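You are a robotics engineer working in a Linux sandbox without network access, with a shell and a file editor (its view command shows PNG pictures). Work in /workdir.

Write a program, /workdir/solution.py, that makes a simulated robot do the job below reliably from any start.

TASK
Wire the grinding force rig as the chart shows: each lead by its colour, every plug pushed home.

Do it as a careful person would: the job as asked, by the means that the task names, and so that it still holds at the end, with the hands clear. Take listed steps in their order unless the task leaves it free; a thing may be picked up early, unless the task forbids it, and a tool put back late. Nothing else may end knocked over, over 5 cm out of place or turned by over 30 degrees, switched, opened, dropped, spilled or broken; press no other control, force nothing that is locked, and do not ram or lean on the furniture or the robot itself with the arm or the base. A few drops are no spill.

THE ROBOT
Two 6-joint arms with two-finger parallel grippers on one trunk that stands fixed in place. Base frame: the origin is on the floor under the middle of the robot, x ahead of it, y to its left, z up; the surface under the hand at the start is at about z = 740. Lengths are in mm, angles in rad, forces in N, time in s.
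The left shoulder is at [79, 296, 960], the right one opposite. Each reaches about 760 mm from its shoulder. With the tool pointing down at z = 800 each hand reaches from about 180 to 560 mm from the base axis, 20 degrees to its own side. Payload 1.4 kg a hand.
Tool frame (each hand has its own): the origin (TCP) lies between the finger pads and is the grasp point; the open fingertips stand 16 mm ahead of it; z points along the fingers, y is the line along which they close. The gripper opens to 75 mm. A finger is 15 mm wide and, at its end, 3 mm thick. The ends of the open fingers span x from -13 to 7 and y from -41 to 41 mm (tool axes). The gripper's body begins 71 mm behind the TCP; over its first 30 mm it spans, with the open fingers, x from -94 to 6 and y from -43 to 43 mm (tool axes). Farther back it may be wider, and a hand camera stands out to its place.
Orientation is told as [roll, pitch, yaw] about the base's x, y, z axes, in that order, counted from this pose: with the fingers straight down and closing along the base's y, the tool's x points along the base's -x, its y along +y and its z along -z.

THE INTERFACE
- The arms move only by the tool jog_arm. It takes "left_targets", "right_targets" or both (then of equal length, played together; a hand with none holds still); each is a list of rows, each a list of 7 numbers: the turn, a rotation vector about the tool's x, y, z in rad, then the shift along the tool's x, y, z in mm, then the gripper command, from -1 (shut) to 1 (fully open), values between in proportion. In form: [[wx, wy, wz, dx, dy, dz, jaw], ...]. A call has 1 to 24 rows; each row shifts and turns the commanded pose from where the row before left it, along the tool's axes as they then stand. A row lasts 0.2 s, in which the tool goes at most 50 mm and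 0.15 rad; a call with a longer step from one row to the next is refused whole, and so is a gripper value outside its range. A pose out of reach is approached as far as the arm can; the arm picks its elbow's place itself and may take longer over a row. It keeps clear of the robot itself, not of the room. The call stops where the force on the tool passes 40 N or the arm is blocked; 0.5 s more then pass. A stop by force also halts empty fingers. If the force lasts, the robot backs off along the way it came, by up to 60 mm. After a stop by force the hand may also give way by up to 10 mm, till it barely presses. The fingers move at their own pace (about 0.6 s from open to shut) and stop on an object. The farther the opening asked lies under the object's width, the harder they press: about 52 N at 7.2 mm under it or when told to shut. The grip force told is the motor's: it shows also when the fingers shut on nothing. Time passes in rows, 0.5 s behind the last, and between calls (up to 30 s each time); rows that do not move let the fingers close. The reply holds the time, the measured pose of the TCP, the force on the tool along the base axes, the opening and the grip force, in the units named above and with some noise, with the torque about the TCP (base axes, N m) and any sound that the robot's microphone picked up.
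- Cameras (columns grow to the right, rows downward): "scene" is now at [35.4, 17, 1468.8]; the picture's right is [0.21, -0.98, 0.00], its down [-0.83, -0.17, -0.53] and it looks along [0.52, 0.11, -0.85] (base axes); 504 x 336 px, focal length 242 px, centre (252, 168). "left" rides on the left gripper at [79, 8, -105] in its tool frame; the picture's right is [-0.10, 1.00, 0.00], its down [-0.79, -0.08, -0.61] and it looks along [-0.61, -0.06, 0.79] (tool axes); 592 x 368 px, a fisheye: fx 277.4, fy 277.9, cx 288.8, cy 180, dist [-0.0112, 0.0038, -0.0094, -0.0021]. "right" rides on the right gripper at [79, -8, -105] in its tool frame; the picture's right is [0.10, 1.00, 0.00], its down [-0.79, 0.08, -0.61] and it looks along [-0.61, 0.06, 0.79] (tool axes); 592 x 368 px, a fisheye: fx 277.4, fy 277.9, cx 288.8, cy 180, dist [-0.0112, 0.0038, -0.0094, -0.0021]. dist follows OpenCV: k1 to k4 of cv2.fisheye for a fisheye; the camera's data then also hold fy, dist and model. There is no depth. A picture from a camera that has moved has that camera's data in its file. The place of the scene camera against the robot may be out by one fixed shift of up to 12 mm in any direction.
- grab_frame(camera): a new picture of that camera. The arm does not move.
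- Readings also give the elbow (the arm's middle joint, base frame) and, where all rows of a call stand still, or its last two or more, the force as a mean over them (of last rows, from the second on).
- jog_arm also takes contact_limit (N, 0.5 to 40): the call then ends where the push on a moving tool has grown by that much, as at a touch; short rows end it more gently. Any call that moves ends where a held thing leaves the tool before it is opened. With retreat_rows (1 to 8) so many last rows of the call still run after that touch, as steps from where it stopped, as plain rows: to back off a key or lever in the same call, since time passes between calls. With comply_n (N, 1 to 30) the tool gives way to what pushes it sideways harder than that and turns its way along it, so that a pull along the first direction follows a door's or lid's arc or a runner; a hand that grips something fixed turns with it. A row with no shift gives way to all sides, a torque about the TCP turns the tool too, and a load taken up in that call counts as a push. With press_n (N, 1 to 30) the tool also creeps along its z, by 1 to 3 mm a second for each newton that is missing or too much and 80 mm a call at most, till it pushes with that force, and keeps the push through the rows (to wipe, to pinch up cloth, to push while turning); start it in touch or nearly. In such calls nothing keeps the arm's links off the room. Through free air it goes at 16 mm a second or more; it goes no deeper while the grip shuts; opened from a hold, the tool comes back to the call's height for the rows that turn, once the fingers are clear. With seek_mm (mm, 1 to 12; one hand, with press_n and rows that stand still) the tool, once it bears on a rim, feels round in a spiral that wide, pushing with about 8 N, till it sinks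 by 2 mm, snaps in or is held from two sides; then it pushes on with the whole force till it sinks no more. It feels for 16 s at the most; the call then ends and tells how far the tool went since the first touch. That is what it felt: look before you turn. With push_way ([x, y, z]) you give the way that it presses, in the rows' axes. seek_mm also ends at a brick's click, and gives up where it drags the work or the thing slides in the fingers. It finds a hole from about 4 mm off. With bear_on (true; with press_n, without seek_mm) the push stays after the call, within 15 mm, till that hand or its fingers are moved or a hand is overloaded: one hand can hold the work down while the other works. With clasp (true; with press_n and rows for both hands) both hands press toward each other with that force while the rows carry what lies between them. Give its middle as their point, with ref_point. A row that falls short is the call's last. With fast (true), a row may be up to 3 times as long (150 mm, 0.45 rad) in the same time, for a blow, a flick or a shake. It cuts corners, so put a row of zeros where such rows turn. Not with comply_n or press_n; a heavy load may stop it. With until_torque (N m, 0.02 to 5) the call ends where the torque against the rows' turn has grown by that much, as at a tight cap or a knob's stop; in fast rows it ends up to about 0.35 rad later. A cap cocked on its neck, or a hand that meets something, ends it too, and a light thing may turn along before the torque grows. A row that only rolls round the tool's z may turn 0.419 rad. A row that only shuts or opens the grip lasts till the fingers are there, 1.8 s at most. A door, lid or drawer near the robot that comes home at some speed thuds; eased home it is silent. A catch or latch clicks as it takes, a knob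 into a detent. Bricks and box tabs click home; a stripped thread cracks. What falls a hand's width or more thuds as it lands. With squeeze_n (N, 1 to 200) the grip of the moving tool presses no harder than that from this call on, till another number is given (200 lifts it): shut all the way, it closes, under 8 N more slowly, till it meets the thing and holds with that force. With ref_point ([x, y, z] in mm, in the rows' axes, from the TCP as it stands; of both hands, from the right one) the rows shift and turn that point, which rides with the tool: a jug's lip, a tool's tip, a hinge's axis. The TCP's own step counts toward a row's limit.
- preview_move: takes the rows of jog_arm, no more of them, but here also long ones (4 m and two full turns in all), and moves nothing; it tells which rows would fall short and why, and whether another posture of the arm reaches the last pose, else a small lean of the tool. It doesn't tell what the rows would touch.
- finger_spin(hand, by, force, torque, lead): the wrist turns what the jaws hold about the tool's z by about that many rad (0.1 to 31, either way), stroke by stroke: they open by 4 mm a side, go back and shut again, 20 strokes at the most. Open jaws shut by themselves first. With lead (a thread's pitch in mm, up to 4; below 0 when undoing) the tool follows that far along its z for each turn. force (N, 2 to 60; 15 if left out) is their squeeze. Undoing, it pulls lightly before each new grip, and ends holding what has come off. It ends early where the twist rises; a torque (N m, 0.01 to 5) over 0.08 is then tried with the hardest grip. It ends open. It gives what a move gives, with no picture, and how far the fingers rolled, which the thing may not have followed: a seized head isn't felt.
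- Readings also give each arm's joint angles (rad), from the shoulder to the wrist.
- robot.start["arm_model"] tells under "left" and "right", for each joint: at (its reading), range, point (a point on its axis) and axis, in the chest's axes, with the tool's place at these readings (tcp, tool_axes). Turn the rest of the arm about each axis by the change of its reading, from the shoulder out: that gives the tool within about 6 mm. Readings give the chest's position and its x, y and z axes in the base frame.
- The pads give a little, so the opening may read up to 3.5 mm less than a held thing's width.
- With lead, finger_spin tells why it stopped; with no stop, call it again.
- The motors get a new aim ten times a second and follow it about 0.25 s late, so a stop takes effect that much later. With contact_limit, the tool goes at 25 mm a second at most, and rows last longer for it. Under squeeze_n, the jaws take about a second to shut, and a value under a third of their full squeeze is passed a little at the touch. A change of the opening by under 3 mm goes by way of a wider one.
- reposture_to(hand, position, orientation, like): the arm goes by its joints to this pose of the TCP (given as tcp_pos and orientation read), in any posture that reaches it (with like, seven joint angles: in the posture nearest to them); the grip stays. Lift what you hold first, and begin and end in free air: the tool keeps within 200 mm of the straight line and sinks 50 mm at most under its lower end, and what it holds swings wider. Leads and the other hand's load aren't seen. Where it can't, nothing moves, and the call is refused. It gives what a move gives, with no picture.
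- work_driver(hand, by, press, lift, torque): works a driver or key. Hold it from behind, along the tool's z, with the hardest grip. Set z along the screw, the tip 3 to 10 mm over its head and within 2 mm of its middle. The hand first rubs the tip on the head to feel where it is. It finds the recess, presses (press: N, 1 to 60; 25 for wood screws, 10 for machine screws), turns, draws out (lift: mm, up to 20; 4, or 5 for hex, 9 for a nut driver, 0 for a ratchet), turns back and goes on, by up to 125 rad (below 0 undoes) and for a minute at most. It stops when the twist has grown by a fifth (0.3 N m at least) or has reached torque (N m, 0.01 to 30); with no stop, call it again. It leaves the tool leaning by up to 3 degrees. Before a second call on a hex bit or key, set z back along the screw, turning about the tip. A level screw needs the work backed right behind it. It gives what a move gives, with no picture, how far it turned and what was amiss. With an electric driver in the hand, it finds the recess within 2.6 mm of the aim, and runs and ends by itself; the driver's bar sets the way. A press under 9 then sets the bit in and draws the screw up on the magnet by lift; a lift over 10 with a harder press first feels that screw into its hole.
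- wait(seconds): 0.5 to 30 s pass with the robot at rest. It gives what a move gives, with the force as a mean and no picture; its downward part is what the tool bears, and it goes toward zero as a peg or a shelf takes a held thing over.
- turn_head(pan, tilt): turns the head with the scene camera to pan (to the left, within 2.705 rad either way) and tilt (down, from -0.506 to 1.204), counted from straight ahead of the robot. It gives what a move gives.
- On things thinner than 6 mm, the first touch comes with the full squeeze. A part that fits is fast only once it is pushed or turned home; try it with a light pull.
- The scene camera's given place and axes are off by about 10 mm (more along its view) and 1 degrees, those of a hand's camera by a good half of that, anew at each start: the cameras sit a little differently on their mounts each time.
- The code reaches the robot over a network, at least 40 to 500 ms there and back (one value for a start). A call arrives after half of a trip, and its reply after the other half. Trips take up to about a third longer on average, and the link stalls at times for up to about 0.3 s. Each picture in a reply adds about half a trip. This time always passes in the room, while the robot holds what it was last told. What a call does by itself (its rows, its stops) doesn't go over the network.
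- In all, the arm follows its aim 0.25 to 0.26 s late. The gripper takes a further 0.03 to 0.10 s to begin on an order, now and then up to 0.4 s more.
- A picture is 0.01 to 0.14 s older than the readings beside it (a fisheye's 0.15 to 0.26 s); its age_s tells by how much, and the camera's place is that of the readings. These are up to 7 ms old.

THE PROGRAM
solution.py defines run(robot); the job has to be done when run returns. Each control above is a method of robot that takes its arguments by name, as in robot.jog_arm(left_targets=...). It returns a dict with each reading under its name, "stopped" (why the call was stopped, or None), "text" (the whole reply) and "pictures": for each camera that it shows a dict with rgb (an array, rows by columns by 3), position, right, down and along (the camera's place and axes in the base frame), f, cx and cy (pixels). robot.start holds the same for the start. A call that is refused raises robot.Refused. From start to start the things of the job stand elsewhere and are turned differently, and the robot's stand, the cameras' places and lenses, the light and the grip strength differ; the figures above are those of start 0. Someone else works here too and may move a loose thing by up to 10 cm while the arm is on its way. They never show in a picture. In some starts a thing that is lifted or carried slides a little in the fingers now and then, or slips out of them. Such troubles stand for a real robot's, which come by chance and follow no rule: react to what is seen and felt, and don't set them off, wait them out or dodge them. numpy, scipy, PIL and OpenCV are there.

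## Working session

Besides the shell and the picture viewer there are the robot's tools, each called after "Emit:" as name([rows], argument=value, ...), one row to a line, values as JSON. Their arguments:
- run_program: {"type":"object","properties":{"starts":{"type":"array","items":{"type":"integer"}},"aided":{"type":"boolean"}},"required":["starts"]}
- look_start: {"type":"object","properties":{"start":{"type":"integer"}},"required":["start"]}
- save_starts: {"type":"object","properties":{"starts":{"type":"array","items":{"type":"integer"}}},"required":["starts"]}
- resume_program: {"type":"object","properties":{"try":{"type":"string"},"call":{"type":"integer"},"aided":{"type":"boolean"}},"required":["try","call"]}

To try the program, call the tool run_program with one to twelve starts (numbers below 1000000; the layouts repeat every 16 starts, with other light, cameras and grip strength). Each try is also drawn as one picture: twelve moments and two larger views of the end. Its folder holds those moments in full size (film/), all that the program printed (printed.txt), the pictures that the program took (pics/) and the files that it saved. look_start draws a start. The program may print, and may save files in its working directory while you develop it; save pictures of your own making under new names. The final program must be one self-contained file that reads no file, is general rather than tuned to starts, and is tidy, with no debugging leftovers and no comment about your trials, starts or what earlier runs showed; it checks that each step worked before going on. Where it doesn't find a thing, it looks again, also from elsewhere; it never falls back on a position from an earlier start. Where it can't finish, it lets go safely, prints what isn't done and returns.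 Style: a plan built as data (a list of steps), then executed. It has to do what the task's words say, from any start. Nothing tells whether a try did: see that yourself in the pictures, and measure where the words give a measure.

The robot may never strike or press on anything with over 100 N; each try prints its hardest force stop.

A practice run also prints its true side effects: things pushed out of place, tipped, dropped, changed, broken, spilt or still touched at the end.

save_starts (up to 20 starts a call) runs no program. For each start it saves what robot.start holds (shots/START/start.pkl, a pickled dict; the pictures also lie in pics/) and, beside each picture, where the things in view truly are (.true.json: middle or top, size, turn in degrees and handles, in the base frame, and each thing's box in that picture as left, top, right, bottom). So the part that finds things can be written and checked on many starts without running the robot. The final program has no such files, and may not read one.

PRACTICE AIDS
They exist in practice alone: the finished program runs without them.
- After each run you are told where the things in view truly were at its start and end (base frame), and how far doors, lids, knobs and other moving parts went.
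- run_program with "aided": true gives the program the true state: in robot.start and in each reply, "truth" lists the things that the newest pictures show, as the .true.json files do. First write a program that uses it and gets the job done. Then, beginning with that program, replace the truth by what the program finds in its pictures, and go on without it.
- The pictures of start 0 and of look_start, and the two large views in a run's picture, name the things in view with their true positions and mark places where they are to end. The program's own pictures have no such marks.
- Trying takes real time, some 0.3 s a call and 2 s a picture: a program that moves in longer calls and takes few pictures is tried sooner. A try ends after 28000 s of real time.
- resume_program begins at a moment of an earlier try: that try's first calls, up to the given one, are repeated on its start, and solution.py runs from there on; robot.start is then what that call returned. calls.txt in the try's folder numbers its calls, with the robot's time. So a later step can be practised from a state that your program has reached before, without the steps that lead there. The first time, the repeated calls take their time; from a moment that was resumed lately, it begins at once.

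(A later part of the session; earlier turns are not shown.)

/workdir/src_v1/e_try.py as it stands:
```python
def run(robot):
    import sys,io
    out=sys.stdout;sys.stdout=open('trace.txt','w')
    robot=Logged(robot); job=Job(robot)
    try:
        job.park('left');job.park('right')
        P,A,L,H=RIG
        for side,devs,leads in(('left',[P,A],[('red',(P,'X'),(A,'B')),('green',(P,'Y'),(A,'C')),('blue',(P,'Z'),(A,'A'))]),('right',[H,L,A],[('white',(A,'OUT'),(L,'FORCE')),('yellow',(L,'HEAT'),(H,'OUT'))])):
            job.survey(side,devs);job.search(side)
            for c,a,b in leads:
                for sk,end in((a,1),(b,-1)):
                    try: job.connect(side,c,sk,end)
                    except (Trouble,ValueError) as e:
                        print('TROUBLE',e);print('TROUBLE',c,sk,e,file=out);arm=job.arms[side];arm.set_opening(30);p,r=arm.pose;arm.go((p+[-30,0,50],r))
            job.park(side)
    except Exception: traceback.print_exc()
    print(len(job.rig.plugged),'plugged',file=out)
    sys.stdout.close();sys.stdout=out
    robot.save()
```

```bash
cd /workdir && cat src/p2_view.py src/p3_rings.py src/p4_rig.py
```

```text
# ---------------------------------------------------------------- cameras

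def camera_axes(picture):
    return Rotation.from_matrix(np.array([picture[k] for k in ("right", "down", "along")]).T).as_matrix()


def white_balanced(rgb):
    """The picture without its colour cast, taking the bench and the wall for grey."""
    pixels = rgb[::3, ::3].reshape(-1, 3)
    pixels = pixels[(pixels.min(1) > 35) & (pixels.max(1) < 235) & (pixels.max(1) < 1.5 * pixels.min(1))]
    if not len(pixels):
        return rgb
    return rgb / np.median(pixels / pixels.mean(1, keepdims=True), 0)


class View:
    """A picture with its lens and, for a hand camera, the joints that it was taken at."""

    def __init__(self, picture, arm=None, q=None, slack=None):
        self.rgb = white_balanced(np.asarray(picture["rgb"], np.float32))
        self.focal = np.array([picture["f"], picture.get("fy", picture["f"])])
        self.centre = np.array([picture["cx"], picture["cy"]])
        self.dist = picture.get("dist")
        self.arm, self.q, self.slack = arm, q, slack
        self.place, self.axes = np.array(picture["position"], float), camera_axes(picture)
        self.opening = arm.width if arm else None
        self.update()

    def update(self):
        if self.arm:
            self.place, self.axes = self.arm.camera_pose(self.q, self.slack, self.arm.errors)

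    def stretch(self, angle):
        return 1 + sum(k * angle ** (2 * n + 2) for n, k in enumerate(self.dist))

    def lens(self, points):
        """Pixels of points given in the camera's own axes."""
        if self.dist is None:
            return points[..., :2] / points[..., 2:] * self.focal + self.centre
        side = np.linalg.norm(points[..., :2], axis=-1, keepdims=True) + 1e-9
        angle = np.minimum(np.arctan2(side, points[..., 2:]), 1.4)
        return points[..., :2] / side * angle * self.stretch(angle) * self.focal + self.centre

    def pixels(self, points):
        return self.lens((points - self.place) @ self.axes)

    def rays(self, pixels):
        """Unit directions of pixels in the base frame."""
        xy = (pixels - self.centre) / self.focal
        if self.dist is None:
            return unit(np.concatenate([xy, np.ones_like(xy[..., :1])], -1)) @ self.axes.T
        angle = bent = np.linalg.norm(xy, axis=-1, keepdims=True)
        for _ in range(8):
            angle = bent / self.stretch(angle)
        return np.concatenate([unit(xy) * np.sin(angle), np.cos(angle)], -1) @ self.axes.T

    def on_plane(self, pixels, point, normal):
        rays = self.rays(pixels)
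        return self.place + rays * ((point - self.place) @ normal / (rays @ normal))[..., None]

    def shows(self, points, margin=4):
        pixels = self.pixels(points)
        inside = ((pixels > margin) & (pixels < np.array(self.rgb.shape[1::-1]) - 1 - margin)).all(-1)
        return inside & (unit(points - self.place) @ self.axes[:, 2] > 0.55)

    def sample(self, points, image=None):
        """The picture's (or a same-sized image's) values at a two-dimensional array of points."""
        pixels = self.pixels(points).astype(np.float32)
        return cv2.remap(self.rgb if image is None else image, pixels[..., 0], pixels[..., 1], cv2.INTER_LINEAR)


def plane_grid(origin, across, down, columns, rows):
    return origin + columns[None, :, None] * across + rows[:, None, None] * down


def outline(pixels, corner, shape, fine=4):
    """Soft mask of the pixels' convex hull, in a window of this shape that begins at corner."""
    mask = np.zeros((shape[0] * fine, shape[1] * fine), np.uint8)
    hull = cv2.convexHull(np.round(((pixels - corner + 0.5) * fine - 0.5) * 16).astype(np.int32))
    cv2.fillConvexPoly(mask, hull, 255, cv2.LINE_8, 4)
    return cv2.resize(mask, shape[::-1], interpolation=cv2.INTER_AREA).astype(np.float32) / 255


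def peak(scores):
    """Column and row of the highest score, to a fraction of a step."""
    row, column = np.clip(np.unravel_index(scores.argmax(), scores.shape), 1, np.array(scores.shape) - 2)

    def vertex(a, b, c):
        return np.clip((a - c) / (2 * (a - 2 * b + c) - 1e-9), -1, 1)

    return np.array([column + vertex(*scores[row, column - 1:column + 2]),
                     row + vertex(*scores[row - 1:row + 2, column])])


# ---------------------------------------------------------------- finding sockets

Ring = namedtuple("Ring", "pixel device")
CIRCLE = np.linspace(0, 2 * np.pi, 12, endpoint=False)


def ring_colours(view, centres, yaw, scale=1.0):
    """Colours of the hole, the brass and the panel round each centre, on an upright panel facing yaw."""
    spokes = np.cos(CIRCLE)[:, None] * rightward(yaw) + np.sin(CIRCLE)[:, None] * UP
    radii = np.array([0.7, 1.8, 5.5, 6.5, 7.5, 10.8, 12.0]) * scale
    colours = view.sample(centres[:, None] + (radii[:, None, None] * spokes).reshape(-1, 3))
    colours = colours.reshape(len(centres), len(radii), len(CIRCLE), 3) + 4
    return colours[:, :2].mean((1, 2)), colours[:, 2:5].mean(1), colours[:, 5:].mean(1)


def brassiness(colour):
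    red, green, blue = np.moveaxis(colour, -1, 0)
    return np.minimum(red, 2.6 * green - 0.8 * red) - blue


def ring_score(hole, brass, panel):
    """High for a dark hole in a whole, even ring of brass that stands out from its panel."""
    level = brass[..., 0].mean(1)
    whole = np.sort(brassiness(brass), 1)[:, :4].mean(1) / level
    dark = (np.sort(brass[..., 0], 1)[:, :4].mean(1) - hole[:, 0]) / level
    distinct = np.median(brassiness(brass) - brassiness(panel), 1) / level
    return np.minimum(np.minimum(whole, 1.3 * dark), 1.3 * distinct)


def device_of(view, point, yaw):
    """Which device a ring belongs to, by the colour of the panel beside it."""
    beside = plane_grid(point, rightward(yaw), -UP, np.array([-22, -19, -16, 16, 19, 22]), np.arange(-4, 13, 4))
    red, _, blue = np.median(view.sample(beside), (0, 1)) + 4
    brass = ring_colours(view, point[None], yaw)[1][..., 0].mean()
    if red > 2.0 * blue:
        return "heat probe"
    if blue > 1.35 * red:
        return "amplifier"
    return "force plate" if blue > 0.72 * brass else "logger"


def ring_middle(view, point, yaw, radius=9.5):
    """Pixel of the exact middle of the ring seen about at a point: where it is most symmetric."""
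    steps = np.arange(-14, 14.01, 0.5)
    patch = view.sample(plane_grid(point, rightward(yaw), -UP, steps, steps))
    patch = cv2.GaussianBlur(np.dstack([patch[..., 0], 1.5 * brassiness(patch)]), (0, 0), 1.0)
    y, x = np.mgrid[-19:20, -19:20]
    inside = np.hypot(x, y) <= 2 * radius

    def lopsided(shift):
        part = [cv2.getRectSubPix(patch[..., c], (39, 39), (28 + shift[0], 28 + shift[1])) for c in (0, 1)]
        part = np.dstack(part)
        return ((part - part[::-1, ::-1])[inside] ** 2).mean()

    shift = minimize(lopsided, [0, 0], method="Nelder-Mead", bounds=[(-5, 5)] * 2,
                     options={"initial_simplex": [[0, 0], [1, 0], [0, 1]], "xatol": 0.03, "fatol": 1e9}).x / 2
    return view.pixels(point + shift[0] * rightward(yaw) - shift[1] * UP)


def ring_near(view, point, yaw, reach):
    """Pixel of the free ring that lies within reach of a point of its panel, or None."""
    steps = np.arange(-reach, reach + 0.1)
    centres = plane_grid(point, rightward(yaw), -UP, steps, steps).reshape(-1, 3)
    scores = ring_score(*ring_colours(view, centres, yaw))
    view.ring_score = scores.max() #D
    return ring_middle(view, centres[scores.argmax()], yaw, 6.0) if scores.max() > 0.15 else None


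def find_rings(view):
    """Every free socket that a hand camera's picture shows."""
    red = np.log(view.rgb[..., 0] + 12)
    spots = []
    for size in (1.3, 2.2, 3.6):
        dip = cv2.GaussianBlur(red, (0, 0), 2 * size) - cv2.GaussianBlur(red, (0, 0), size)
        spots.append(np.argwhere((dip > 0.025) & (dip == cv2.dilate(dip, np.ones((5, 5)))))[:, ::-1])
    spots = np.vstack(spots).astype(float)
    spots = spots[view.rays(spots)[:, 2] < -0.1]
    centres = view.on_plane(spots, SOCKET_Z * UP, UP)
    centres = centres[np.linalg.norm(centres - view.place, axis=1) < 480]
    if not len(centres):
        return []
    yaws = (-0.4, 0.0, 0.4)
    scores = np.array([np.max([ring_score(*ring_colours(view, centres, yaw, scale)) for scale in (0.86, 1, 1.16)], 0)
                       for yaw in yaws])
    rings, taken = [], []
    for k in np.argsort(-scores.max(0)):
        if scores[:, k].max() < 0.17:
            break
        if all(np.linalg.norm(centres[k] - other) > 22 for other in taken):
            yaw = yaws[scores[:, k].argmax()]
            taken.append(centres[k])
            rings.append(Ring(ring_middle(view, centres[k], yaw), device_of(view, centres[k], yaw)))
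    return rings


def find_fingertips(views):
    """Each open finger's tip: its place in the tool frame and its pixel, the same in all these views."""
    light = np.quantile([np.log(view.rgb.max(2) + 10) for view in views], 0.7, axis=0).astype(np.float32)
    place, axes = views[0].arm.mount
    tips, slack = [], 30
    for side in (-1, 1):
        wedge = np.array([[x, side * (37.5 + y), z] for z, front, thick in FINGER[:2]
                          for x in (5.5, front) for y in (0, thick)])
        pixels = views[0].lens((wedge - place) @ axes)
        left, top = np.round(pixels[0]).astype(int) - [15, 8]
        shape = cv2.GaussianBlur(outline(pixels, [left, top], (27, 31)), (0, 0), 0.9)
        window = light[top - slack:top + 27 + slack, left - slack:left + 31 + slack]
        scores = cv2.matchTemplate(window, -shape, cv2.TM_CCOEFF_NORMED)
        if scores.max() > 0.8:
            tips.append((wedge[0], pixels[0] + peak(scores) - slack))
    return tips


# ---------------------------------------------------------------- the rig

Sighting = namedtuple("Sighting", "view device offsets pixels")


def on_front(pose, offsets):
    """Points at socket height on the front of a device whose front's middle is at pose = (x, y, yaw)."""
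    return np.array([pose[0], pose[1], SOCKET_Z]) + np.multiply.outer(offsets, rightward(pose[2]))


def box_corners(pose, left, right, near, far, height):
    return np.array([[pose[0], pose[1], TABLE] + u * rightward(pose[2]) + v * heading(pose[2]) + w * UP
                     for u in (left, right) for v in (near, far) for w in (0, height)])


def hand_points(opening):
    """Points on the edges of the fingers, the gripper's body, the wrist and the camera, in the tool frame."""
    half = opening / 2
    sections = [(z, front, 5.5, half + thick) for z, front, thick in FINGER]
    sections += [(-60, -80, 5.5, max(half + 32, 46)), (-71, -94, 6, 46), (-101, -94, 6, 46), (-170, -80, -10, 35)]
    table = np.array(sections)[::-1]
    points = []
    for z in np.r_[np.linspace(16, -101, 17), -135, -170]:
        front, rear, side = (np.interp(z, table[:, 0], table[:, k]) for k in (1, 2, 3))
        points += [[x, y, z] for x in np.linspace(front, rear, 5) for y in (-side, 0, side)]
    points += [[x, y, z] for x in (64, 96) for y in (-24, 0, 24) for z in (-125, -90)]
    return np.array(points)


class Rig:
    """Where the devices stand and what is plugged in; their sockets also calibrate the arms."""

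    def __init__(self):
        self.poses = {}
        self.plugged = {}

    def socket(self, socket):
        device, label = socket
        return on_front(self.poses[device], RIG[device].sockets[label]), self.poses[device][2]

    def sightings(self, view):
        """The rings of this view, sorted to their sockets."""
        rings, found = find_rings(view), []
        for device, box in RIG.items():
            free = np.array([u for label, u in box.sockets.items() if (device, label) not in self.plugged], float)
            pixels = np.array([ring.pixel for ring in rings if ring.device == device])
            if not len(free) or not len(pixels):
                continue
            spots = view.on_plane(pixels, SOCKET_Z * UP, UP)
            order = np.argsort(-spots[:, 1])
            gaps = np.linalg.norm(np.diff(spots[order], axis=0), axis=1)
            if len(pixels) == len(free) and (abs(gaps / np.diff(free) - 1) < 0.25).all():
                found.append(Sighting(view, device, free, pixels[order]))
            elif device in self.poses:
                expected = on_front(self.poses[device], free)
                spots = view.on_plane(pixels, expected[0], heading(self.poses[device][2]))
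                misses = np.linalg.norm(expected[:, None] - spots, axis=2)
                near = misses.min(1) < 12
                if near.any():
                    found.append(Sighting(view, device, free[near], pixels[misses.argmin(1)[near]]))
        return found

    def place_roughly(self, seen):
        spots = seen.view.on_plane(seen.pixels, SOCKET_Z * UP, UP)
        yaw = self.poses[seen.device][2] if seen.device in self.poses else 0.0
        if len(spots) > 1:
            yaw = np.arctan2(*(spots[-1] - spots[0])[:2] * [1, -1])
        middle = spots.mean(0) - seen.offsets.mean() * rightward(yaw)
        self.poses[seen.device] = np.array([middle[0], middle[1], yaw])

    def calibrate(self, arm, sightings, tips, devices):
        """Fit the arm's errors and the devices' poses to all sightings; return each one's misfit in pixels."""
        joints, slack = np.array([[seen.view.q, seen.view.slack] for seen in sightings]).transpose(1, 0, 2)
        which = np.concatenate([[k] * len(seen.offsets) for k, seen in enumerate(sightings)])
        pixels = np.vstack([seen.pixels for seen in sightings])
        lens, count = sightings[0].view.lens, len(ERROR_USUAL)
        start = np.array([self.poses[device] for device in devices])

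        def unpack(x):
            poses = start + x[count:].reshape(-1, 3) * [50, 50, 0.5]
            return ERROR_USUAL + x[:count] * ERROR_SPREAD, dict(zip(devices, poses))

        def misfit(errors, poses):
            places, axes = arm.camera_pose(joints, slack, errors)
            points = np.vstack([on_front(poses[seen.device], seen.offsets) for seen in sightings])
            return lens(np.einsum("ni,nij->nj", points - places[which], axes[which])) - pixels

        def residuals(x, outlier):
            errors, poses = unpack(x)
            rings = misfit(errors, poses).ravel()
            place, axes = arm.camera_mount(errors)
            fingers = [lens((point - place) @ axes) - pixel for point, pixel in tips]
            return np.r_[rings / 0.3 / (1 + (rings / outlier) ** 2) ** 0.33, np.ravel(fingers) / 0.3, x]

        x = np.r_[(arm.errors - ERROR_USUAL) / ERROR_SPREAD, np.zeros(start.size)]
        for outlier in (5.0, 0.8):
            x = least_squares(residuals, x, args=(outlier,), max_nfev=25, ftol=1e-4).x
        arm.errors, poses = unpack(x)
        self.poses.update(poses)
        for seen in sightings:
            seen.view.update()
        off = np.linalg.norm(misfit(arm.errors, poses), axis=1)
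        return np.array([np.median(off[which == k]) for k in range(len(sightings))])

    def face_probe(self, views):
        """The heat probe has one socket only, so its orange outline has to tell which way it faces."""
        box, (x, y, _) = RIG["heat probe"], self.poses["heat probe"]
        yaws, scores = np.linspace(-0.8, 0.8, 65), 0.0
        for view in views:
            red, green, blue = np.moveaxis(view.rgb + 4, -1, 0)
            orange = (red > 2 * blue) & (red > 1.6 * green) & (green > 0.3 * red)
            hulls = [view.pixels(box_corners((x, y, yaw), -box.width / 2, box.width / 2, 0, box.depth, box.height))
                     for yaw in yaws]
            scores += np.array([(outline(hull, 0, orange.shape, 2) * (orange - 0.3)).sum() for hull in hulls])
        self.poses["heat probe"][2] = yaws[scores.argmax()]

    def misplaced(self, seen):
        """How far these rings are from where their device is thought to stand."""
        expected = on_front(self.poses[seen.device], seen.offsets)
        rays = seen.view.rays(seen.pixels)
        return np.linalg.norm(np.cross(expected - seen.view.place, rays), axis=1).max()

    def follow(self, sightings, spread=(2.0, 2.0, 0.02)):
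        """Bring a device's pose up to date from new sightings of it."""
        before = self.poses[sightings[0].device]

        def residuals(x):
            off = [seen.view.on_plane(seen.pixels, on_front(x, 0.0), heading(x[2])) - on_front(x, seen.offsets)
                   for seen in sightings]
            return np.r_[(np.vstack(off) - x[3] * UP).ravel() / 0.3, (x[:3] - before) / spread, x[3] / 0.9]

        self.poses[sightings[0].device] = least_squares(residuals, np.r_[before, 0]).x[:3]

    def solids(self):
        """Everything to keep clear of, as (pose, left, right, near, far, height)."""
        solids = [(pose, -RIG[name].width / 2, RIG[name].width / 2, 0, RIG[name].depth, RIG[name].height)
                  for name, pose in self.poses.items()]
        if "heat probe" in self.poses:
            solids.append((self.poses["heat probe"], -45, 45, 30, 60, 127))
        for device, label in self.plugged:
            offset = RIG[device].sockets[label]
            solids.append((self.poses[device], offset - 7, offset + 7, -48, 0, 47))
        return solids

    def distance(self, points):
        """How far each point is from the nearest solid; below zero inside."""
        nearest = np.full(points.shape[:-1], 1000.0)
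        for pose, left, right, near, far, height in self.solids():
            local = points - [pose[0], pose[1], TABLE]
            u, v = local @ rightward(pose[2]), local @ heading(pose[2])
            out = np.stack([np.maximum(left - u, u - right), np.maximum(near - v, v - far), local[..., 2] - height], -1)
            nearest = np.minimum(nearest, np.linalg.norm(np.maximum(out, 0), axis=-1) + np.minimum(out.max(-1), 0))
        return nearest

    def hidden(self, view):
        """Mask of the pixels that the solids cover."""
        mask = np.zeros(view.rgb.shape[:2], np.float32)
        shares = np.linspace(0, 1, 5)[:, None, None, None]
        for solid in self.solids():
            corners = box_corners(*solid)
            points = (corners * shares + corners[:, None] * (1 - shares)).reshape(-1, 3)
            points = points[unit(points - view.place) @ view.axes[:, 2] > 0.2]
            if len(points) > 2:
                cv2.fillConvexPoly(mask, cv2.convexHull(np.round(view.pixels(points)).astype(np.int32)), 1.0)
        return mask
```

```bash
cd /workdir && cat src/p5_leads.py; cat src/e_log.py src/e_try.py; cat dev.py show.py mk.sh
```

```text
# ---------------------------------------------------------------- finding leads

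BARREL_RADIUS, BARREL_HALF, PIN_TIP = 6.0, 15.0, 25.0  # a plug, from its barrel's middle
LYING_Z = TABLE + BARREL_RADIUS
BENCH_EDGE = 210.0
YAWS = np.linspace(-np.pi, np.pi, 48, endpoint=False)
AHEAD = np.array([heading(yaw) for yaw in YAWS])

Plug = namedtuple("Plug", "centre yaw score")


def colour_share(rgb, colour):
    """From 0 to 1: how much of each pixel has this strong colour, whatever the light on it."""
    red, green, blue = np.moveaxis(rgb, -1, 0)
    excess, full = {
        "red": (red - np.maximum(1.5 * green - 0.5 * blue, blue), 0.62),
        "green": (green - np.maximum(red, blue), 0.42),
        "blue": (blue - np.maximum(red, green), 0.42),
        "yellow": (np.minimum(red, 1.3 * green) - blue - np.maximum(green - red, 0), 0.62),
    }[colour]
    return np.clip(excess / (rgb.max(-1) + 12) / full, 0, 1)


def cylinder(centre, axis, radius, start, end):
    """Points on both rims of a cylinder."""
    side = unit(np.cross(axis, UP + [0.01, 0, 0]))
    angles = np.linspace(0, 2 * np.pi, 20, endpoint=False)[:, None]
    rim = centre + radius * (np.cos(angles) * side + np.sin(angles) * np.cross(side, axis))
    return np.vstack([rim + start * axis, rim + end * axis])


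class Bench:
    """A hand camera's picture laid flat on the bench, as a map of each lead's colour."""

    def __init__(self, view, rig, middle, reach, step=1.0):
        self.view, self.step = view, step
        self.corner = np.array([middle[0] - reach, middle[1] - reach, LYING_Z])
        steps = np.arange(0, 2 * reach, step)
        points = plane_grid(self.corner, heading(0), heading(np.pi / 2), steps, steps)
        covered = cv2.dilate(np.maximum(rig.hidden(view), self.fingers()), np.ones((7, 7)))
        self.seen = view.shows(points) & (view.sample(points, covered) < 0.5) & (rig.distance(points) > 0)
        self.rgb = view.sample(points)
        self.maps = {colour: colour_share(self.rgb, colour) * self.seen for colour in CHART if colour != "white"}
        self.maps["white"] = self.white_share()

    def fingers(self):
        view = self.view
        mask = np.zeros(view.rgb.shape[:2], np.float32)
        place, axes = view.arm.camera_mount(view.arm.errors)
        for side in (-1, 1):
            for parts in (FINGER[:2], FINGER[1:]):
                points = np.array([[x, side * (view.opening / 2 + y), z] for z, front, thick in parts
                                   for x in (5.5, front) for y in (0, thick)])
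                cv2.fillConvexPoly(mask, cv2.convexHull(np.round(view.lens((points - place) @ axes)).astype(np.int32)), 1.0)
        return mask

    def white_share(self):
        """White is what is narrow and much lighter than the bench round it."""
        grey = self.rgb.min(-1) + 6
        if not self.seen.any():
            return grey * 0
        usual = np.median(grey[self.seen])
        size = int(22 / self.step) | 1
        bench = cv2.resize(np.where(self.seen, grey, usual), None, fx=0.5, fy=0.5, interpolation=cv2.INTER_AREA)
        bench = cv2.medianBlur(bench.clip(0, 255).astype(np.uint8), size)
        bench = np.maximum(cv2.resize(bench, grey.shape[::-1]), 0.4 * usual)
        return (np.clip((grey / bench - 1.12) / 0.45, 0, 1) * self.seen).astype(np.float32)

    def cells(self, points):
        return (points[..., :2] - self.corner[:2]) / self.step

    def at(self, image, points):
        """Values of a map at a two-dimensional array of points."""
        cells = self.cells(points).astype(np.float32)
        return cv2.remap(image.astype(np.float32), cells[..., 0], cells[..., 1], cv2.INTER_LINEAR)

    def silhouette(self, centre, yaw):
        """Outlines, in cells, of the barrel and the boot of a plug that lies there."""
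        place = self.view.place
        for shape in ((BARREL_RADIUS, -BARREL_HALF, BARREL_HALF), (3.5, -25, -BARREL_HALF)):
            rays = cylinder(centre, heading(yaw), *shape) - place
            yield self.cells(place + rays * (LYING_Z - place[2]) / rays[:, 2:])

    def fit_plug(self, colour, centre, yaw):
        """The plug whose outline fits best near this guess; its score tells how well."""
        half = int(56 / self.step)
        corner = np.round(self.cells(centre)).astype(int) - half
        shape = (2 * half + 1,) * 2
        columns, rows = np.meshgrid(*(np.arange(shape[0], dtype=np.float32) + np.float32(c) for c in corner))
        share, seen = (cv2.remap(image.astype(np.float32), columns, rows, cv2.INTER_NEAREST)
                       for image in (self.maps[colour], self.seen))
        gain = share - 0.1 - 0.4 * seen

        def mask(x):
            barrel, boot = self.silhouette(centre + [x[0], x[1], 0], yaw + x[2] / 20)
            return np.maximum(outline(barrel, corner, shape), outline(boot, corner, shape))

        x = minimize(lambda x: -(mask(x) * gain).sum(), np.zeros(3), method="Nelder-Mead",
                     options={"initial_simplex": np.vstack([np.zeros(3), 3 * np.eye(3)]), "xatol": 0.1, "fatol": 1e9}).x
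        inside = mask(x)
        rim = cv2.dilate(inside, np.ones((int(6 / self.step) * 2 + 1,) * 2)) - inside
        score = (inside * share).sum() / (inside.sum() + 1) - (rim * (share + 0.5 - 0.5 * seen)).sum() / (rim.sum() + 1)
        return Plug(centre + [x[0], x[1], 0], wrap(yaw + x[2] / 20), score)

    def clutter(self, colour, spot, yaw, opening, radius, ahead):
        """Area (mm2) of other cables beside a part of a lead, where the fingers would catch them."""
        along, across = np.arange(-16, ahead + 1.0), np.arange(-opening / 2 - 4, opening / 2 + 4.1)
        points = plane_grid(spot, rightward(yaw), heading(yaw), across, along)
        others = np.max([self.at(self.maps[c], points) for c in CHART if c != colour], 0) * (abs(across) > radius + 1)
        own = self.at(self.maps[colour], points) * (abs(across) > radius + 5.5)
        return (np.maximum(others, own) > 0.5).sum()

    def room(self, colour, plug, reach):
        """Map of the distance to anything but this end of the lead."""
        rows, columns = np.indices(self.seen.shape)
        column, row = self.cells(plug.centre)
        own = self.maps[colour] * (np.hypot(columns - column, rows - row) * self.step > reach)
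        taken = np.max([own] + [self.maps[c] for c in CHART if c != colour], 0)
        free = (cv2.GaussianBlur(taken.astype(np.float32), (0, 0), 1.5 / self.step) < 0.35) & self.seen
        return cv2.distanceTransform(np.pad(free, 1).astype(np.uint8), cv2.DIST_L2, 3)[1:-1, 1:-1] * self.step

    def peaks(self, colour, blur, spacing):
        """Spots where a colour lies thickest, the thickest first."""
        thick = cv2.GaussianBlur(self.maps[colour].astype(np.float32), (0, 0), blur / self.step)
        cells = np.argwhere((thick > 0.42) & (thick == cv2.dilate(thick, np.ones((int(spacing / self.step),) * 2))))
        return [self.corner + np.array([column, row, 0]) * self.step
                for row, column in sorted(cells, key=lambda cell: -thick[tuple(cell)])]

    def round_about(self, colour, spot, forward, sideways):
        """Mean of a colour over a pattern of points, for each of the pattern's turns about a spot."""
        spokes = [AHEAD * f + np.cross(AHEAD, UP) * s for f in forward for s in sideways]
        return self.at(self.maps[colour], spot + np.stack(spokes, 1)).mean(1)

    def strands(self, colour):
        """Spots along a lead's cable, each with the cable's direction there."""
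        found = []
        for spot in self.peaks(colour, 2.0, 6)[:200]:
            fits = (self.round_about(colour, spot, (-12, -8, -4, 4, 8, 12), (-1, 1))
                    - self.round_about(colour, spot, (-8, 0, 8), (-5.5, 5.5)))
            if fits.max() > 0.45 and spot[0] > BENCH_EDGE:
                found.append((spot, YAWS[fits.argmax()]))
        return found

    def plugs(self, colour):
        """The loose plugs of a colour, the clearest first."""
        found = []
        for spot in self.peaks(colour, 5.5, 25)[:6]:
            fits = (self.round_about(colour, spot, (-12, -6, 6, 12), (-3, 3))
                    + self.round_about(colour, spot, (-25, -30, -35, -40), (-1, 1))
                    - self.round_about(colour, spot, (32, 37, 42), (-1, 1))
                    - self.round_about(colour, spot, (-8, 0, 8), (-12, 12)))
            plug = self.fit_plug(colour, spot, YAWS[fits.argmax()])
            new = all(apart(plug.centre, other.centre) > 14 for other in found)
            if new and plug.score > 0.35 and plug.centre[0] > BENCH_EDGE:
                found.append(plug)
        return sorted(found, key=lambda plug: -plug.score)

    def shows(self, spot):
        steps = np.arange(-30, 31, 10)
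        return self.at(self.seen, plane_grid(spot, heading(0), rightward(0), steps, steps)).mean() > 0.95


class Hold(namedtuple("Hold", "centre pitch")):
    """A plug in the fingers: its barrel's middle in the tool frame, and the hand's pitch at which it is level."""

    @property
    def axis(self):
        return attitude(0, self.pitch)[0]

    @property
    def tip(self):
        return self.centre + PIN_TIP * self.axis

    def pose(self, tip, yaw, roll=0.0, nod=0.0):
        rot = attitude(yaw, self.pitch + nod, roll)
        return tip - rot @ self.tip, rot

    def as_seen(self, view):
        """The hold that this picture shows: from the top of the barrel's front rim and the bottom of its rear rim."""
        place, axes = view.arm.camera_mount(view.arm.errors)
        upward, shifts = attitude(0, self.pitch)[2], np.arange(-7, 7.01, 0.25)

        def edge(along, radius, angles):
            spokes = np.cos(angles)[:, None] * upward + np.sin(angles)[:, None] * [0, 1, 0]
            centres = self.centre + along * self.axis + shifts[:, None, None] * upward - place
            inner, outer = (np.log(view.sample(view.place + (centres + r * spokes) @ axes @ view.axes.T) + 15)
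                            for r in (radius - 0.8, radius + 0.8))
            contrast = np.linalg.norm(2 * (inner - outer) - (inner - outer).mean(-1, keepdims=True), axis=-1)
            return np.sort(contrast, 1)[:, :len(angles) * 2 // 3].mean(1) - 0.003 * shifts ** 2

        sector = np.linspace(0.3, 1.1, 8)
        scores = (edge(BARREL_HALF, BARREL_RADIUS, np.linspace(-0.9, 0.9, 13))[:, None]
                  + edge(-BARREL_HALF, BARREL_RADIUS + 1, np.pi + np.r_[-sector, sector])
                  - 0.012 * (shifts[:, None] - shifts) ** 2)
        front, rear = shifts[list(np.unravel_index(scores.argmax(), scores.shape))]
        print('   hold', front, rear, round(scores.max(), 2)) #D
        if scores.max() < 0.45:
            raise Trouble("the plug does not sit in the fingers")
        return Hold(self.centre + (front + rear) / 2 * upward, self.pitch - np.arctan2(front - rear, 2 * BARREL_HALF))


def seated(view, point, yaw, colour):
    """Whether this picture shows a plug of this colour in the socket at that point."""
    barrel = view.sample(plane_grid(point, rightward(yaw), -heading(yaw), np.arange(-8, 9), np.arange(8, 28, 2)))
    if colour == "white":
        share = (barrel.min(-1) > 0.75 * barrel.max(-1)) & (barrel.min(-1) > 0.8 * np.median(view.rgb))
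    else:
        share = colour_share(barrel, colour) > 0.4
    ring = ring_near(view, point, yaw, 4) #D
    print('   seated', colour, round(share.mean(), 2), round(view.ring_score, 2)) #D
    return share.mean() > 0.25 and ring_near(view, point, yaw, 4) is None
import pickle, traceback
np.set_printoptions(precision=2,suppress=True,linewidth=200)
class Logged:
    def __init__(s,robot): s._r=robot; s.log=[]; s.extra=[]; s.n=0
    def __getattr__(s,k): return getattr(s._r,k)
    def grab_frame(s,camera):
        r=s._r.grab_frame(camera=camera); s.n+=1
        import inspect
        s.log.append([camera,r.get('truth'),'/'.join(f.function for f in inspect.stack()[2:4])]); return r
    def jog_arm(s,**k): s.n+=1; return s._r.jog_arm(**k)
    def turn_head(s,**k): s.n+=1; return s._r.turn_head(**k)
    def save(s):
        pickle.dump((s.log,{k:v for k,v in s._r.start.items() if k!='pictures'}),open('log.pkl','wb')); pickle.dump(s.extra,open('extra.pkl','wb'))
_run=run
def run(robot):
    import sys,time
    robot=Logged(robot); robot.out=sys.stdout; sys.stdout=open('trace.txt','w',buffering=1); t=time.time()
    try: _run(robot)
    except Exception: traceback.print_exc()
    sys.stdout.close();sys.stdout=robot.out
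    print('real',round(time.time()-t),'cpu',round(time.process_time()),'pics',len(robot.log))
    robot.save()
import sys,glob,json,pickle,os,re,time
sys.path.insert(0,'/workdir')
os.environ['OMP_NUM_THREADS']='1';os.environ['OPENBLAS_NUM_THREADS']='1'
import numpy as np,cv2
np.set_printoptions(precision=2,suppress=True,linewidth=200)
for _f in sorted(glob.glob('/workdir/src/p*.py')): exec(compile(open(_f).read(),_f,'exec'))
def loadpic(f):
    p=json.load(open(f[:-4]+'.json')); p['rgb']=cv2.imread(f)[:,:,::-1].copy()
    for k in('position','right','down','along'): p[k]=np.array(p[k])
    return p
class Fake: pass
def load(run):
    """arms and all views of a run"""
    d=f'/workdir/runs/{run}'
    log,st=pickle.load(open(d+'/log.pkl','rb'))
    st=dict(st); st['pictures']={c:loadpic(f'{d}/pics/000_{c}.png') for c in('left','right','scene')}
    rb=Fake(); rb.start=st; arms={s:Arm(rb,s) for s in('left','right')}
    fs=[f for f in sorted(glob.glob(d+'/pics/*.png'),key=lambda f:int(os.path.basename(f).split('_')[0])) if not os.path.basename(f).startswith('000_')]
    views=[]
    for f,l in zip(fs,log):
        p=loadpic(f); c=l[0]
        if c=='scene': v=View(p)
        else:
            a=arms[c]; rot=camera_axes(p)@a.mount[1].T
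            a.pass_through(a.chain.inverse(p['position']-rot@a.mount[0],rot,a.chain.home)[0]); v=View(p,a,a.q,a.slack)
        v.tag=l[2]; v.truth=l[1]; v.file=f; v.cam=c; views.append(v)
    return arms,views
def sheet(ims,cols,name='a',sc=1):
    H=max(i.shape[0] for i in ims);W=max(i.shape[1] for i in ims);o=[]
    for i in ims:
        i=np.clip(i,0,255).astype(np.uint8)
        if i.ndim==2: i=np.dstack([i]*3)
        t=np.zeros((H,W,3),np.uint8); t[:i.shape[0],:i.shape[1]]=i; o.append(t)
    while len(o)%cols: o.append(o[0]*0)
    m=np.vstack([np.hstack(o[i:i+cols]) for i in range(0,len(o),cols)])
    if sc!=1: m=cv2.resize(m,None,fx=sc,fy=sc,interpolation=cv2.INTER_AREA if sc<1 else cv2.INTER_CUBIC)
    cv2.imwrite(f'/workdir/v/{name}.png',m[:,:,::-1])
def up(v): return np.ascontiguousarray((v.rgb[::-1,::-1] if v.arm else v.rgb).clip(0,255)).astype(np.uint8)
def txt(im,s,xy=(2,12),c=(255,255,0),sz=.4): cv2.putText(im,str(s),(int(xy[0]),int(xy[1])),0,sz,c,1,cv2.LINE_AA); return im

def recal(run):
    """arms calibrated offline from the survey views of a run"""
    arms,V=load(run); ex=[e for e in pickle.load(open(f'/workdir/runs/{run}/extra.pkl','rb')) if e[0] in arms]; rig=Rig(); rig.poses={k:v.copy() for k,v in ex[-1][2].items()}
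    for side,_,P in ex:
        a=arms[side]; vs=[v for v in V if v.cam==side and 'look_from' in v.tag]
        for _ in range(2):
            S=[x for v in vs for x in rig.sightings(v) if x.device in rig.poses]
            m=rig.calibrate(a,S,find_fingertips(vs),sorted({x.device for x in S}))
    for v in V: v.update()
    return arms,V,rig
def truth(s):
    T={}
    for f in glob.glob(f'/workdir/shots/{s%16}/pics/*.true.json'):
        for t in json.load(open(f))['things']: T[(t['name'],tuple(t['centre']))]=t
    return list(T.values())
from dev import *
run=sys.argv[1]; a=int(sys.argv[2]); b=int(sys.argv[3]); cols=int(sys.argv[4]) if len(sys.argv)>4 else 3
d=f'runs/{run}'; log,st=pickle.load(open(d+'/log.pkl','rb'))
fs=[f for f in sorted(glob.glob(d+'/pics/*.png'),key=lambda f:int(os.path.basename(f).split('_')[0])) if not os.path.basename(f).startswith('000_')]
print(len(fs)); ims=[]
for k in range(len(fs))[a:b or None]:
    im=cv2.imread(fs[k])[:,:,::-1]
    if 'scene' not in fs[k]: im=im[::-1,::-1]
    ims.append(txt(np.ascontiguousarray(im),f'{k} {log[k][2]}',sz=.55,xy=(2,16)))
sheet(ims,cols,sc=min(1,2.7/cols))
#!/bin/bash
cd /workdir; cat src/p*.py src/e_log.py src/e_$1.py > solution.py; python3 -m pyflakes solution.py 2>/dev/null | head; python3 -c "import solution"
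```

```bash
cd /workdir && sed -n 1,330p src/p6_job.py
```

```text
# ---------------------------------------------------------------- the job

FINGERTIP = np.array([5.5, 0.0, 16.0])  # the fingers' rear corner, which is lowest when they are swung forward
PITCH = 0.65                            # swung this far, the fingers bring a plug home without meeting the panel
PLUG_WIDTH = 11.8                       # the opening read with a barrel in the fingers
DEPTH_HOME = 10.0
ROCKING = ((0, 0), (1, 0), (0, 1), (-1, 0), (0, -1), (1, 0), (0, 0), (0, 0))

Grasp = namedtuple("Grasp", "yaw pitch roll opening")
Step = namedtuple("Step", "action arguments tries")


def grasp_pose(spot, grasp, height=0.0):
    """The hand's pose with its fingertips this far over the bench, on either side of a spot."""
    rot = attitude(grasp.yaw, grasp.pitch, grasp.roll)
    upward = attitude(grasp.yaw, 0, grasp.roll) @ -UP
    lowest = TABLE + height + (grasp.opening / 2 + 2) * abs(np.sin(grasp.roll))
    corner = spot - 6.5 * heading(grasp.yaw) + upward * (lowest - spot[2]) / upward[2]
    return corner - rot @ FINGERTIP, rot


def side_for(sockets):
    return next(side for side, devices in DEVICES_OF.items() if all(device in devices for device, _ in sockets))


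class Job:
    """The steps of the plan, and what they know of the bench."""

    def __init__(self, robot):
        self.robot = robot
        self.arms = {side: Arm(robot, side) for side in DEVICES_OF}
        self.rig = Rig()
        self.loose = {colour: [] for colour in CHART}
        self.lengths = dict.fromkeys(CHART, 280.0)
        self.misses = dict.fromkeys(CHART, 0)
        self.parked, self.surveyed, self.doubtful = set(), set(), set()

    def free_sockets(self, colour):
        return [socket for socket in CHART[colour] if socket not in self.rig.plugged]

    # ------------------------------------------------------------ getting about

    def clearance(self, poses, opening, hold=None):
        points = hand_points(opening)
        if hold:
            points = np.vstack([points, hold.tip, cylinder(hold.centre, hold.axis, BARREL_RADIUS, -15, 15)[::5]])
        return self.rig.distance(np.array([p + points @ rot.T for p, rot in poses])).min()

    def travel(self, arm, goal, hold=None, rest=1):
        """Go to a pose by the lowest way that keeps clear of the rig."""
        start, laden = arm.pose, arm.opening == 0
        opening = max(arm.opening, arm.width)
        needed = min(15.0, self.clearance([start, goal], opening, hold) - 3)
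        ways = [(0, 815), (40, 815), (0, 850), (40, 850)] + [(80, 830), (0, 930), (80, 930)] * (not laden)
        if apart(start[0], goal[0]) < 60 or min(start[0][2], goal[0][2]) > 815:
            ways.insert(0, (0, 0))
        best = None
        for back, height in ways:
            way = [(np.array([p[0] - back, p[1], max(p[2], height)]), rot) for p, rot in (start, goal)] + [goal]
            between = [(p0 + (p1 - p0) * k, turn(turn_between(rot0, rot1) * k) @ rot0)
                       for (p0, rot0), (p1, rot1) in zip([start] + way, way) for k in np.linspace(0.1, 1, 10)]
            room = self.clearance(between, opening, hold)
            if (best is None or room > best[0]) and all(arm.solve(*pose) is not None for pose in between[14::5]):
                best = room, way
                if room >= needed:
                    break
        if best is None or best[0] < min(needed, 3):
            raise Trouble(f"no clear way for the {arm.side} arm")
        way = [pose for pose, last in zip(best[1], [start] + best[1])
               if pose is goal or np.linalg.norm(pose[0] - last[0]) + 99 * np.linalg.norm(pose[1] - last[1]) > 4]
        arm.go(*way, rest=rest, step=25 if laden else 40)

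    def park(self, side):
        arm = self.arms[side]
        if side not in self.parked:
            self.travel(arm, (np.array([190.0, arm.sign * 550, 1000]), attitude(arm.sign * 0.9)), rest=0)
            self.parked.add(side)

    def use(self, side):
        """An arm to work with, the other being out of its way."""
        self.park("left" if side == "right" else "right")
        self.parked.discard(side)
        return self.arms[side]

    def let_go(self, arm):
        """Lay down whatever the hand has shut on, open it and lift it."""
        if arm.opening > 0:
            return
        try:
            rot = arm.pose[1]
            spots = [np.array([*arm.where(FINGERTIP)[:2] - [back, 0], TABLE + 4]) for back in (0, 20, 40, 60, 80)]
            spot = max(spots, key=lambda spot: min(self.rig.distance(spot), 70))
            if arm.width > 2:
                self.travel(arm, (spot - rot @ FINGERTIP, rot))
        finally:
            arm.set_opening(26.0)
        p, rot = arm.pose
        arm.go((p + 40 * UP, rot), rest=0, step=15)

    # ------------------------------------------------------------ looking at the rig

    def look_at(self, arm, device, swing, rise, pitch, roll=0.0):
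        """A picture of a device's front, from swing to its left and from rise above; None if out of reach."""
        middle, yaw = on_front(self.rig.poses[device], 0.0), self.rig.poses[device][2] / 2
        rot = attitude(yaw + 1.25 * swing, pitch, roll)
        arm.opening = 75.0
        for distance in (250, 290, 340):
            camera = middle + distance * (np.sin(rise) * UP - np.cos(rise) * heading(yaw + swing))
            pose = camera - rot @ arm.mount[0], rot
            if arm.solve(*pose) is not None and self.clearance([pose], 75) > 30:
                self.travel(arm, pose)
                return arm.look()
        return None

    def scan(self, arm):
        """Pictures of the row of devices from well above, one after the other."""
        arm.opening = 75.0
        for x, y, z in (360, 350, 930), (360, 100, 930), (400, 230, 910), (400, 0, 920), (400, 450, 910), (300, 230, 940):
            self.travel(arm, (np.array([x, arm.sign * y, z], float), attitude(0, 0.6)))
            yield arm.look()

    def survey(self, side):
        """Find this arm's devices and calibrate the arm on their sockets."""
        arm, rig, devices, views = self.use(side), self.rig, DEVICES_OF[side], []

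        def calibrate():
            sightings = [seen for view in views for seen in rig.sightings(view) if seen.device in rig.poses]
            if not sightings:
                raise Trouble("no socket is to be seen")
            others = {device: pose for device, pose in rig.poses.items() if device not in devices and self.surveyed}
            misfit = rig.calibrate(arm, sightings, find_fingertips(views), sorted({seen.device for seen in sightings}))
            rig.poses.update(others)
            return sightings, misfit

        for view in self.scan(arm):
            views.append(view)
            for seen in rig.sightings(view):
                if seen.device not in rig.poses:
                    rig.place_roughly(seen)
            if len(views) > 1 and set(devices) <= set(rig.poses):
                break
        else:
            raise Trouble("not found: " + ", ".join(sorted(set(devices) - set(rig.poses))))
        for device in devices:
            calibrate()
            for angles in ((0.65, 0.55, 0.45, -0.25), (0, 0.36, 0.75, 0), (-0.65, 0.5, 0.6, 0.25))[::-arm.sign]:
                views += filter(None, [self.look_at(arm, device, *angles)])
        sightings, misfit = calibrate()
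        print(side, len(views), len(sightings), np.round(np.sort(misfit)[[len(misfit)//2,-3,-2,-1]], 2), rig.poses) #D
        self.robot.extra.append((side, arm.errors.copy(), {k: v.copy() for k, v in rig.poses.items()})) #D
        if np.median(misfit) > 1.0:
            raise Trouble(f"the {side} arm's pictures do not agree")
        if "heat probe" in devices:
            rig.face_probe([seen.view for seen in sightings if seen.device == "heat probe"])
        self.doubtful |= {seen.device for seen, off in zip(sightings, misfit) if off > 5 and seen.device in devices}
        self.surveyed.add(side)

    def relocate(self, arm, device):
        """Find a device again that may have been moved."""
        rig, before = self.rig, self.rig.poses[device]
        free = sum((device, label) not in rig.plugged for label in RIG[device].sockets)
        print('   relocate', device) #D

        def whole(view):
            return [seen for seen in rig.sightings(view) if seen.device == device and len(seen.offsets) == free]

        first = next((seen for view in self.scan(arm) for seen in whole(view)), None) if free else None
        if first:
            rig.place_roughly(first)
            views = [self.look_at(arm, device, *angles) for angles in ((0.35, 0.6, 0.5), (-0.35, 0.6, 0.5))]
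            again = [seen for view in views if view for seen in whole(view) if rig.misplaced(seen) < 12]
            if not again:
                rig.poses[device] = before
                raise Trouble(f"the {device} is not found again")
            rig.follow([first] + again, (30.0, 30.0, 0.2))
            if device == "heat probe":
                rig.face_probe([seen.view for seen in again])
        print('   moved', rig.poses[device] - before) #D
        self.doubtful.discard(device)

    def inspect(self, side):
        """Check that each plug on this arm's side still sits in its socket."""
        arm = self.use(side)
        for device in DEVICES_OF[side]:
            unseen = [socket for socket, colour in self.rig.plugged.items()
                      if socket[0] == device and side_for(CHART[colour]) == side]
            for angles in ((0, 0.7, 0.2), (0.4, 0.6, 0.35), (-0.4, 0.6, 0.35)):
                view = self.look_at(arm, device, *angles) if unseen else None
                if view:
                    unseen = [socket for socket in unseen
                              if not seated(view, *self.rig.socket(socket), self.rig.plugged[socket])]
            for socket in unseen:
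                print('   UNSEATED', socket) #D
                del self.rig.plugged[socket]
                self.doubtful.add(device)

    # ------------------------------------------------------------ looking at the leads

    def look_down(self, arm, spot, height=225):
        """Look at the bench round a spot from above, and note the plugs there."""
        arm.opening = 75.0
        outward = bearing(spot - arm.chain.points[0])
        for nearer, share, higher, pitch in product((0, 50, 100, 170), (0.4, 0.9), (0, 40, 80), (0.1, 0.3, 0.5)):
            rot = attitude(share * outward, pitch)
            camera = spot - nearer * heading(outward)
            camera += (height + higher) * (UP - heading(share * outward) / np.tan(1.28 - pitch))
            pose = camera - rot @ arm.mount[0], rot
            if self.clearance([pose], 75) > 20 and arm.solve(*pose) is not None:
                self.travel(arm, pose)
                break
        else:
            raise Trouble(f"the {arm.side} arm cannot look at {np.round(spot)}")
        view = arm.look()
        self.doubtful |= {seen.device for seen in self.rig.sightings(view)
                          if seen.device in DEVICES_OF[arm.side] and self.rig.misplaced(seen) > 10}
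        bench = Bench(view, self.rig, spot, 260.0, 1.2)
        for colour, known in self.loose.items():
            found = bench.plugs(colour) if self.free_sockets(colour) else []
            plugs = sorted(found + [plug for plug in known if not bench.shows(plug.centre)], key=lambda plug: -plug.score)
            self.loose[colour] = [plug for k, plug in enumerate(plugs)
                                  if all(apart(plug.centre, other.centre) > 30 for other in plugs[:k])]
        return bench

    def search(self, side):
        """Look over this arm's side of the bench for the leads."""
        arm = self.use(side)
        for y in (20, 250, 470):
            self.look_down(arm, np.array([340.0, arm.sign * y, LYING_Z]), 250)
        for colour, plugs in self.loose.items():
            if len(plugs) > 1:
                self.lengths[colour] = np.clip(apart(plugs[0].centre, plugs[1].centre), 280, 410)
        print({c: [(p.centre[:2].round().tolist(), round(np.degrees(p.yaw)), round(float(p.score), 2)) for p in l] for c, l in self.loose.items()}) #D

    def anchor(self, colour):
        """Where a lead's cable leaves its plugged end, if it has one."""
        for socket in CHART[colour]:
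            if socket in self.rig.plugged:
                point, yaw = self.rig.socket(socket)
                return point - 40 * heading(yaw)
        return None

    def find(self, arm, colour):
        """Look from place to place for a loose end of a lead; a hidden plug is guessed from its cable."""
        anchor, strands = self.anchor(colour), []
        middle = np.mean([self.rig.socket(socket)[0][1] for socket in CHART[colour]])
        for x, aside in ((380, 0), (380, -200), (380, 200), (470, -120), (470, 120), (280, 0), (380, -400), (380, 400)):
            bench = self.look_down(arm, np.array([x, np.clip(middle + aside, -560, 560), LYING_Z]), 250)
            if self.loose[colour]:
                return
            strands += bench.strands(colour)
        if not strands:
            raise Trouble(f"the {colour} lead is not found")
        start = np.mean([spot for spot, _ in strands], 0) if anchor is None else anchor
        spot, yaw = max(strands, key=lambda strand: apart(strand[0], start) % (self.lengths[colour] + 30))
        yaw += np.pi * ((spot - start) @ heading(yaw) < 0)
        self.loose[colour] = [Plug(spot + 35 * heading(yaw), wrap(yaw), 0.0)]

    def examine(self, arm, colour, guess):
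        """A close look at a plug: the bench round it, and the plug as it lies now (None if it is gone)."""
        for _ in range(3):
            bench = self.look_down(arm, guess.centre)
            near = [plug for plug in bench.plugs(colour) if apart(plug.centre, guess.centre) < 160]
            if not near:
                break
            plug = min(near, key=lambda plug: apart(plug.centre, guess.centre))
            if apart(plug.centre, guess.centre) < 70 and bench.shows(plug.centre) or apart(plug.centre, guess.centre) < 15:
                return bench, plug
            guess = plug
        self.loose[colour] = [plug for plug in self.loose[colour] if apart(plug.centre, guess.centre) > 30]
        behind = [spot for spot, _ in bench.strands(colour) if apart(spot, guess.centre - 45 * heading(guess.yaw)) < 25]
        return bench, guess._replace(score=0.0) if behind and (guess.score == 0 or self.misses[colour]) else None

    # ------------------------------------------------------------ taking and shifting

    def fits(self, arm, spot, grasp, room=4.0):
        poses = [grasp_pose(spot, grasp, height) for height in (0, 38)]
        return self.clearance(poses, grasp.opening) > room and all(arm.solve(*pose) is not None for pose in poses)

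    def choose_grasp(self, arm, bench, colour, plug, clutter=8):
        """A grasp from which the plug can go straight into its socket, or None."""
        for opening in (26, 23, 20):
            area = bench.clutter(colour, plug.centre, plug.yaw, opening, 7, 24) #D
            print('   clutter', opening, area) #D
            if plug.score > 0 and bench.clutter(colour, plug.centre, plug.yaw, opening, 7, 24) <= clutter:
                for room, roll in product((9, 4), (0, 0.12, -0.12, 0.22, -0.22)):
                    if self.fits(arm, plug.centre, Grasp(plug.yaw, PITCH, roll, opening), room):
                        return Grasp(plug.yaw, PITCH, roll, opening)
        return None

    def close_on(self, arm, spot, grasp):
        """Set the fingertips down on the bench on either side of a spot and shut them."""
        p, rot = grasp_pose(spot, grasp)
        goal, down = p + rot @ FINGERTIP, attitude(grasp.yaw, 0, grasp.roll) @ UP
        arm.go(grasp_pose(spot, grasp, 27), rest=0)
        arm.creep(FINGERTIP, goal, down, (20, 15, 9, 4, 0))
        for gap in (-2.5, -5, -7):
            if arm.creep(FINGERTIP, goal, down, (gap,))[0] > 1.2:
                break
        print('   down', arm.where(FINGERTIP) - goal, gap) #D
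        arm.set_opening(0.0)

    def take(self, arm, colour, plug, grasp):
        """Pick a plug up by its barrel and return how it sits in the fingers."""
        arm.opening = grasp.opening
        self.travel(arm, grasp_pose(plug.centre, grasp, 38))
        near = Bench(arm.look(), self.rig, plug.centre, 90.0, 0.7).fit_plug(colour, plug.centre, plug.yaw)
        shift, turned = near.centre - plug.centre, wrap(near.yaw - plug.yaw)
        along = shift @ heading(plug.yaw)
        print('   near', round(along, 1), round(shift @ rightward(plug.yaw), 1), round(np.degrees(turned), 1), near.score) #D
        if near.score < 0.25 or abs(along) > 12 or abs(shift @ rightward(plug.yaw)) > 7 or abs(turned) > 0.2:
            raise Trouble(f"the {colour} plug is no longer where it was")
        spot, grasp = near.centre - 0.85 * along * heading(plug.yaw), grasp._replace(yaw=plug.yaw + turned / 2)
        self.close_on(arm, spot, grasp)
        p, rot = arm.pose
        level = unit(rot.T @ heading(grasp.yaw) * [1, 0, 1])
        centre = spot + ((p + rot @ FINGERTIP)[2] + 0.5 - TABLE) * UP * (grasp.roll == 0)
        hold = Hold(rot.T @ (centre - p) * [1, 0, 1], np.arctan2(level[2], -level[0]))
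        self.check_grip(arm, colour)
        arm.go(grasp_pose(spot, grasp, 40), step=10)
        self.check_grip(arm, colour)
        self.robot.extra.append(('hold', len(self.robot.log), colour, tuple(hold), arm.width)) #D
        return hold.as_seen(arm.look())

    def check_grip(self, arm, colour):
        if abs(arm.width - PLUG_WIDTH) > 1.5:
            raise Trouble(f"the fingers do not hold the {colour} plug's barrel (opening {arm.width} mm)")

    def pinches(self, arm, bench, colour, plug):
```

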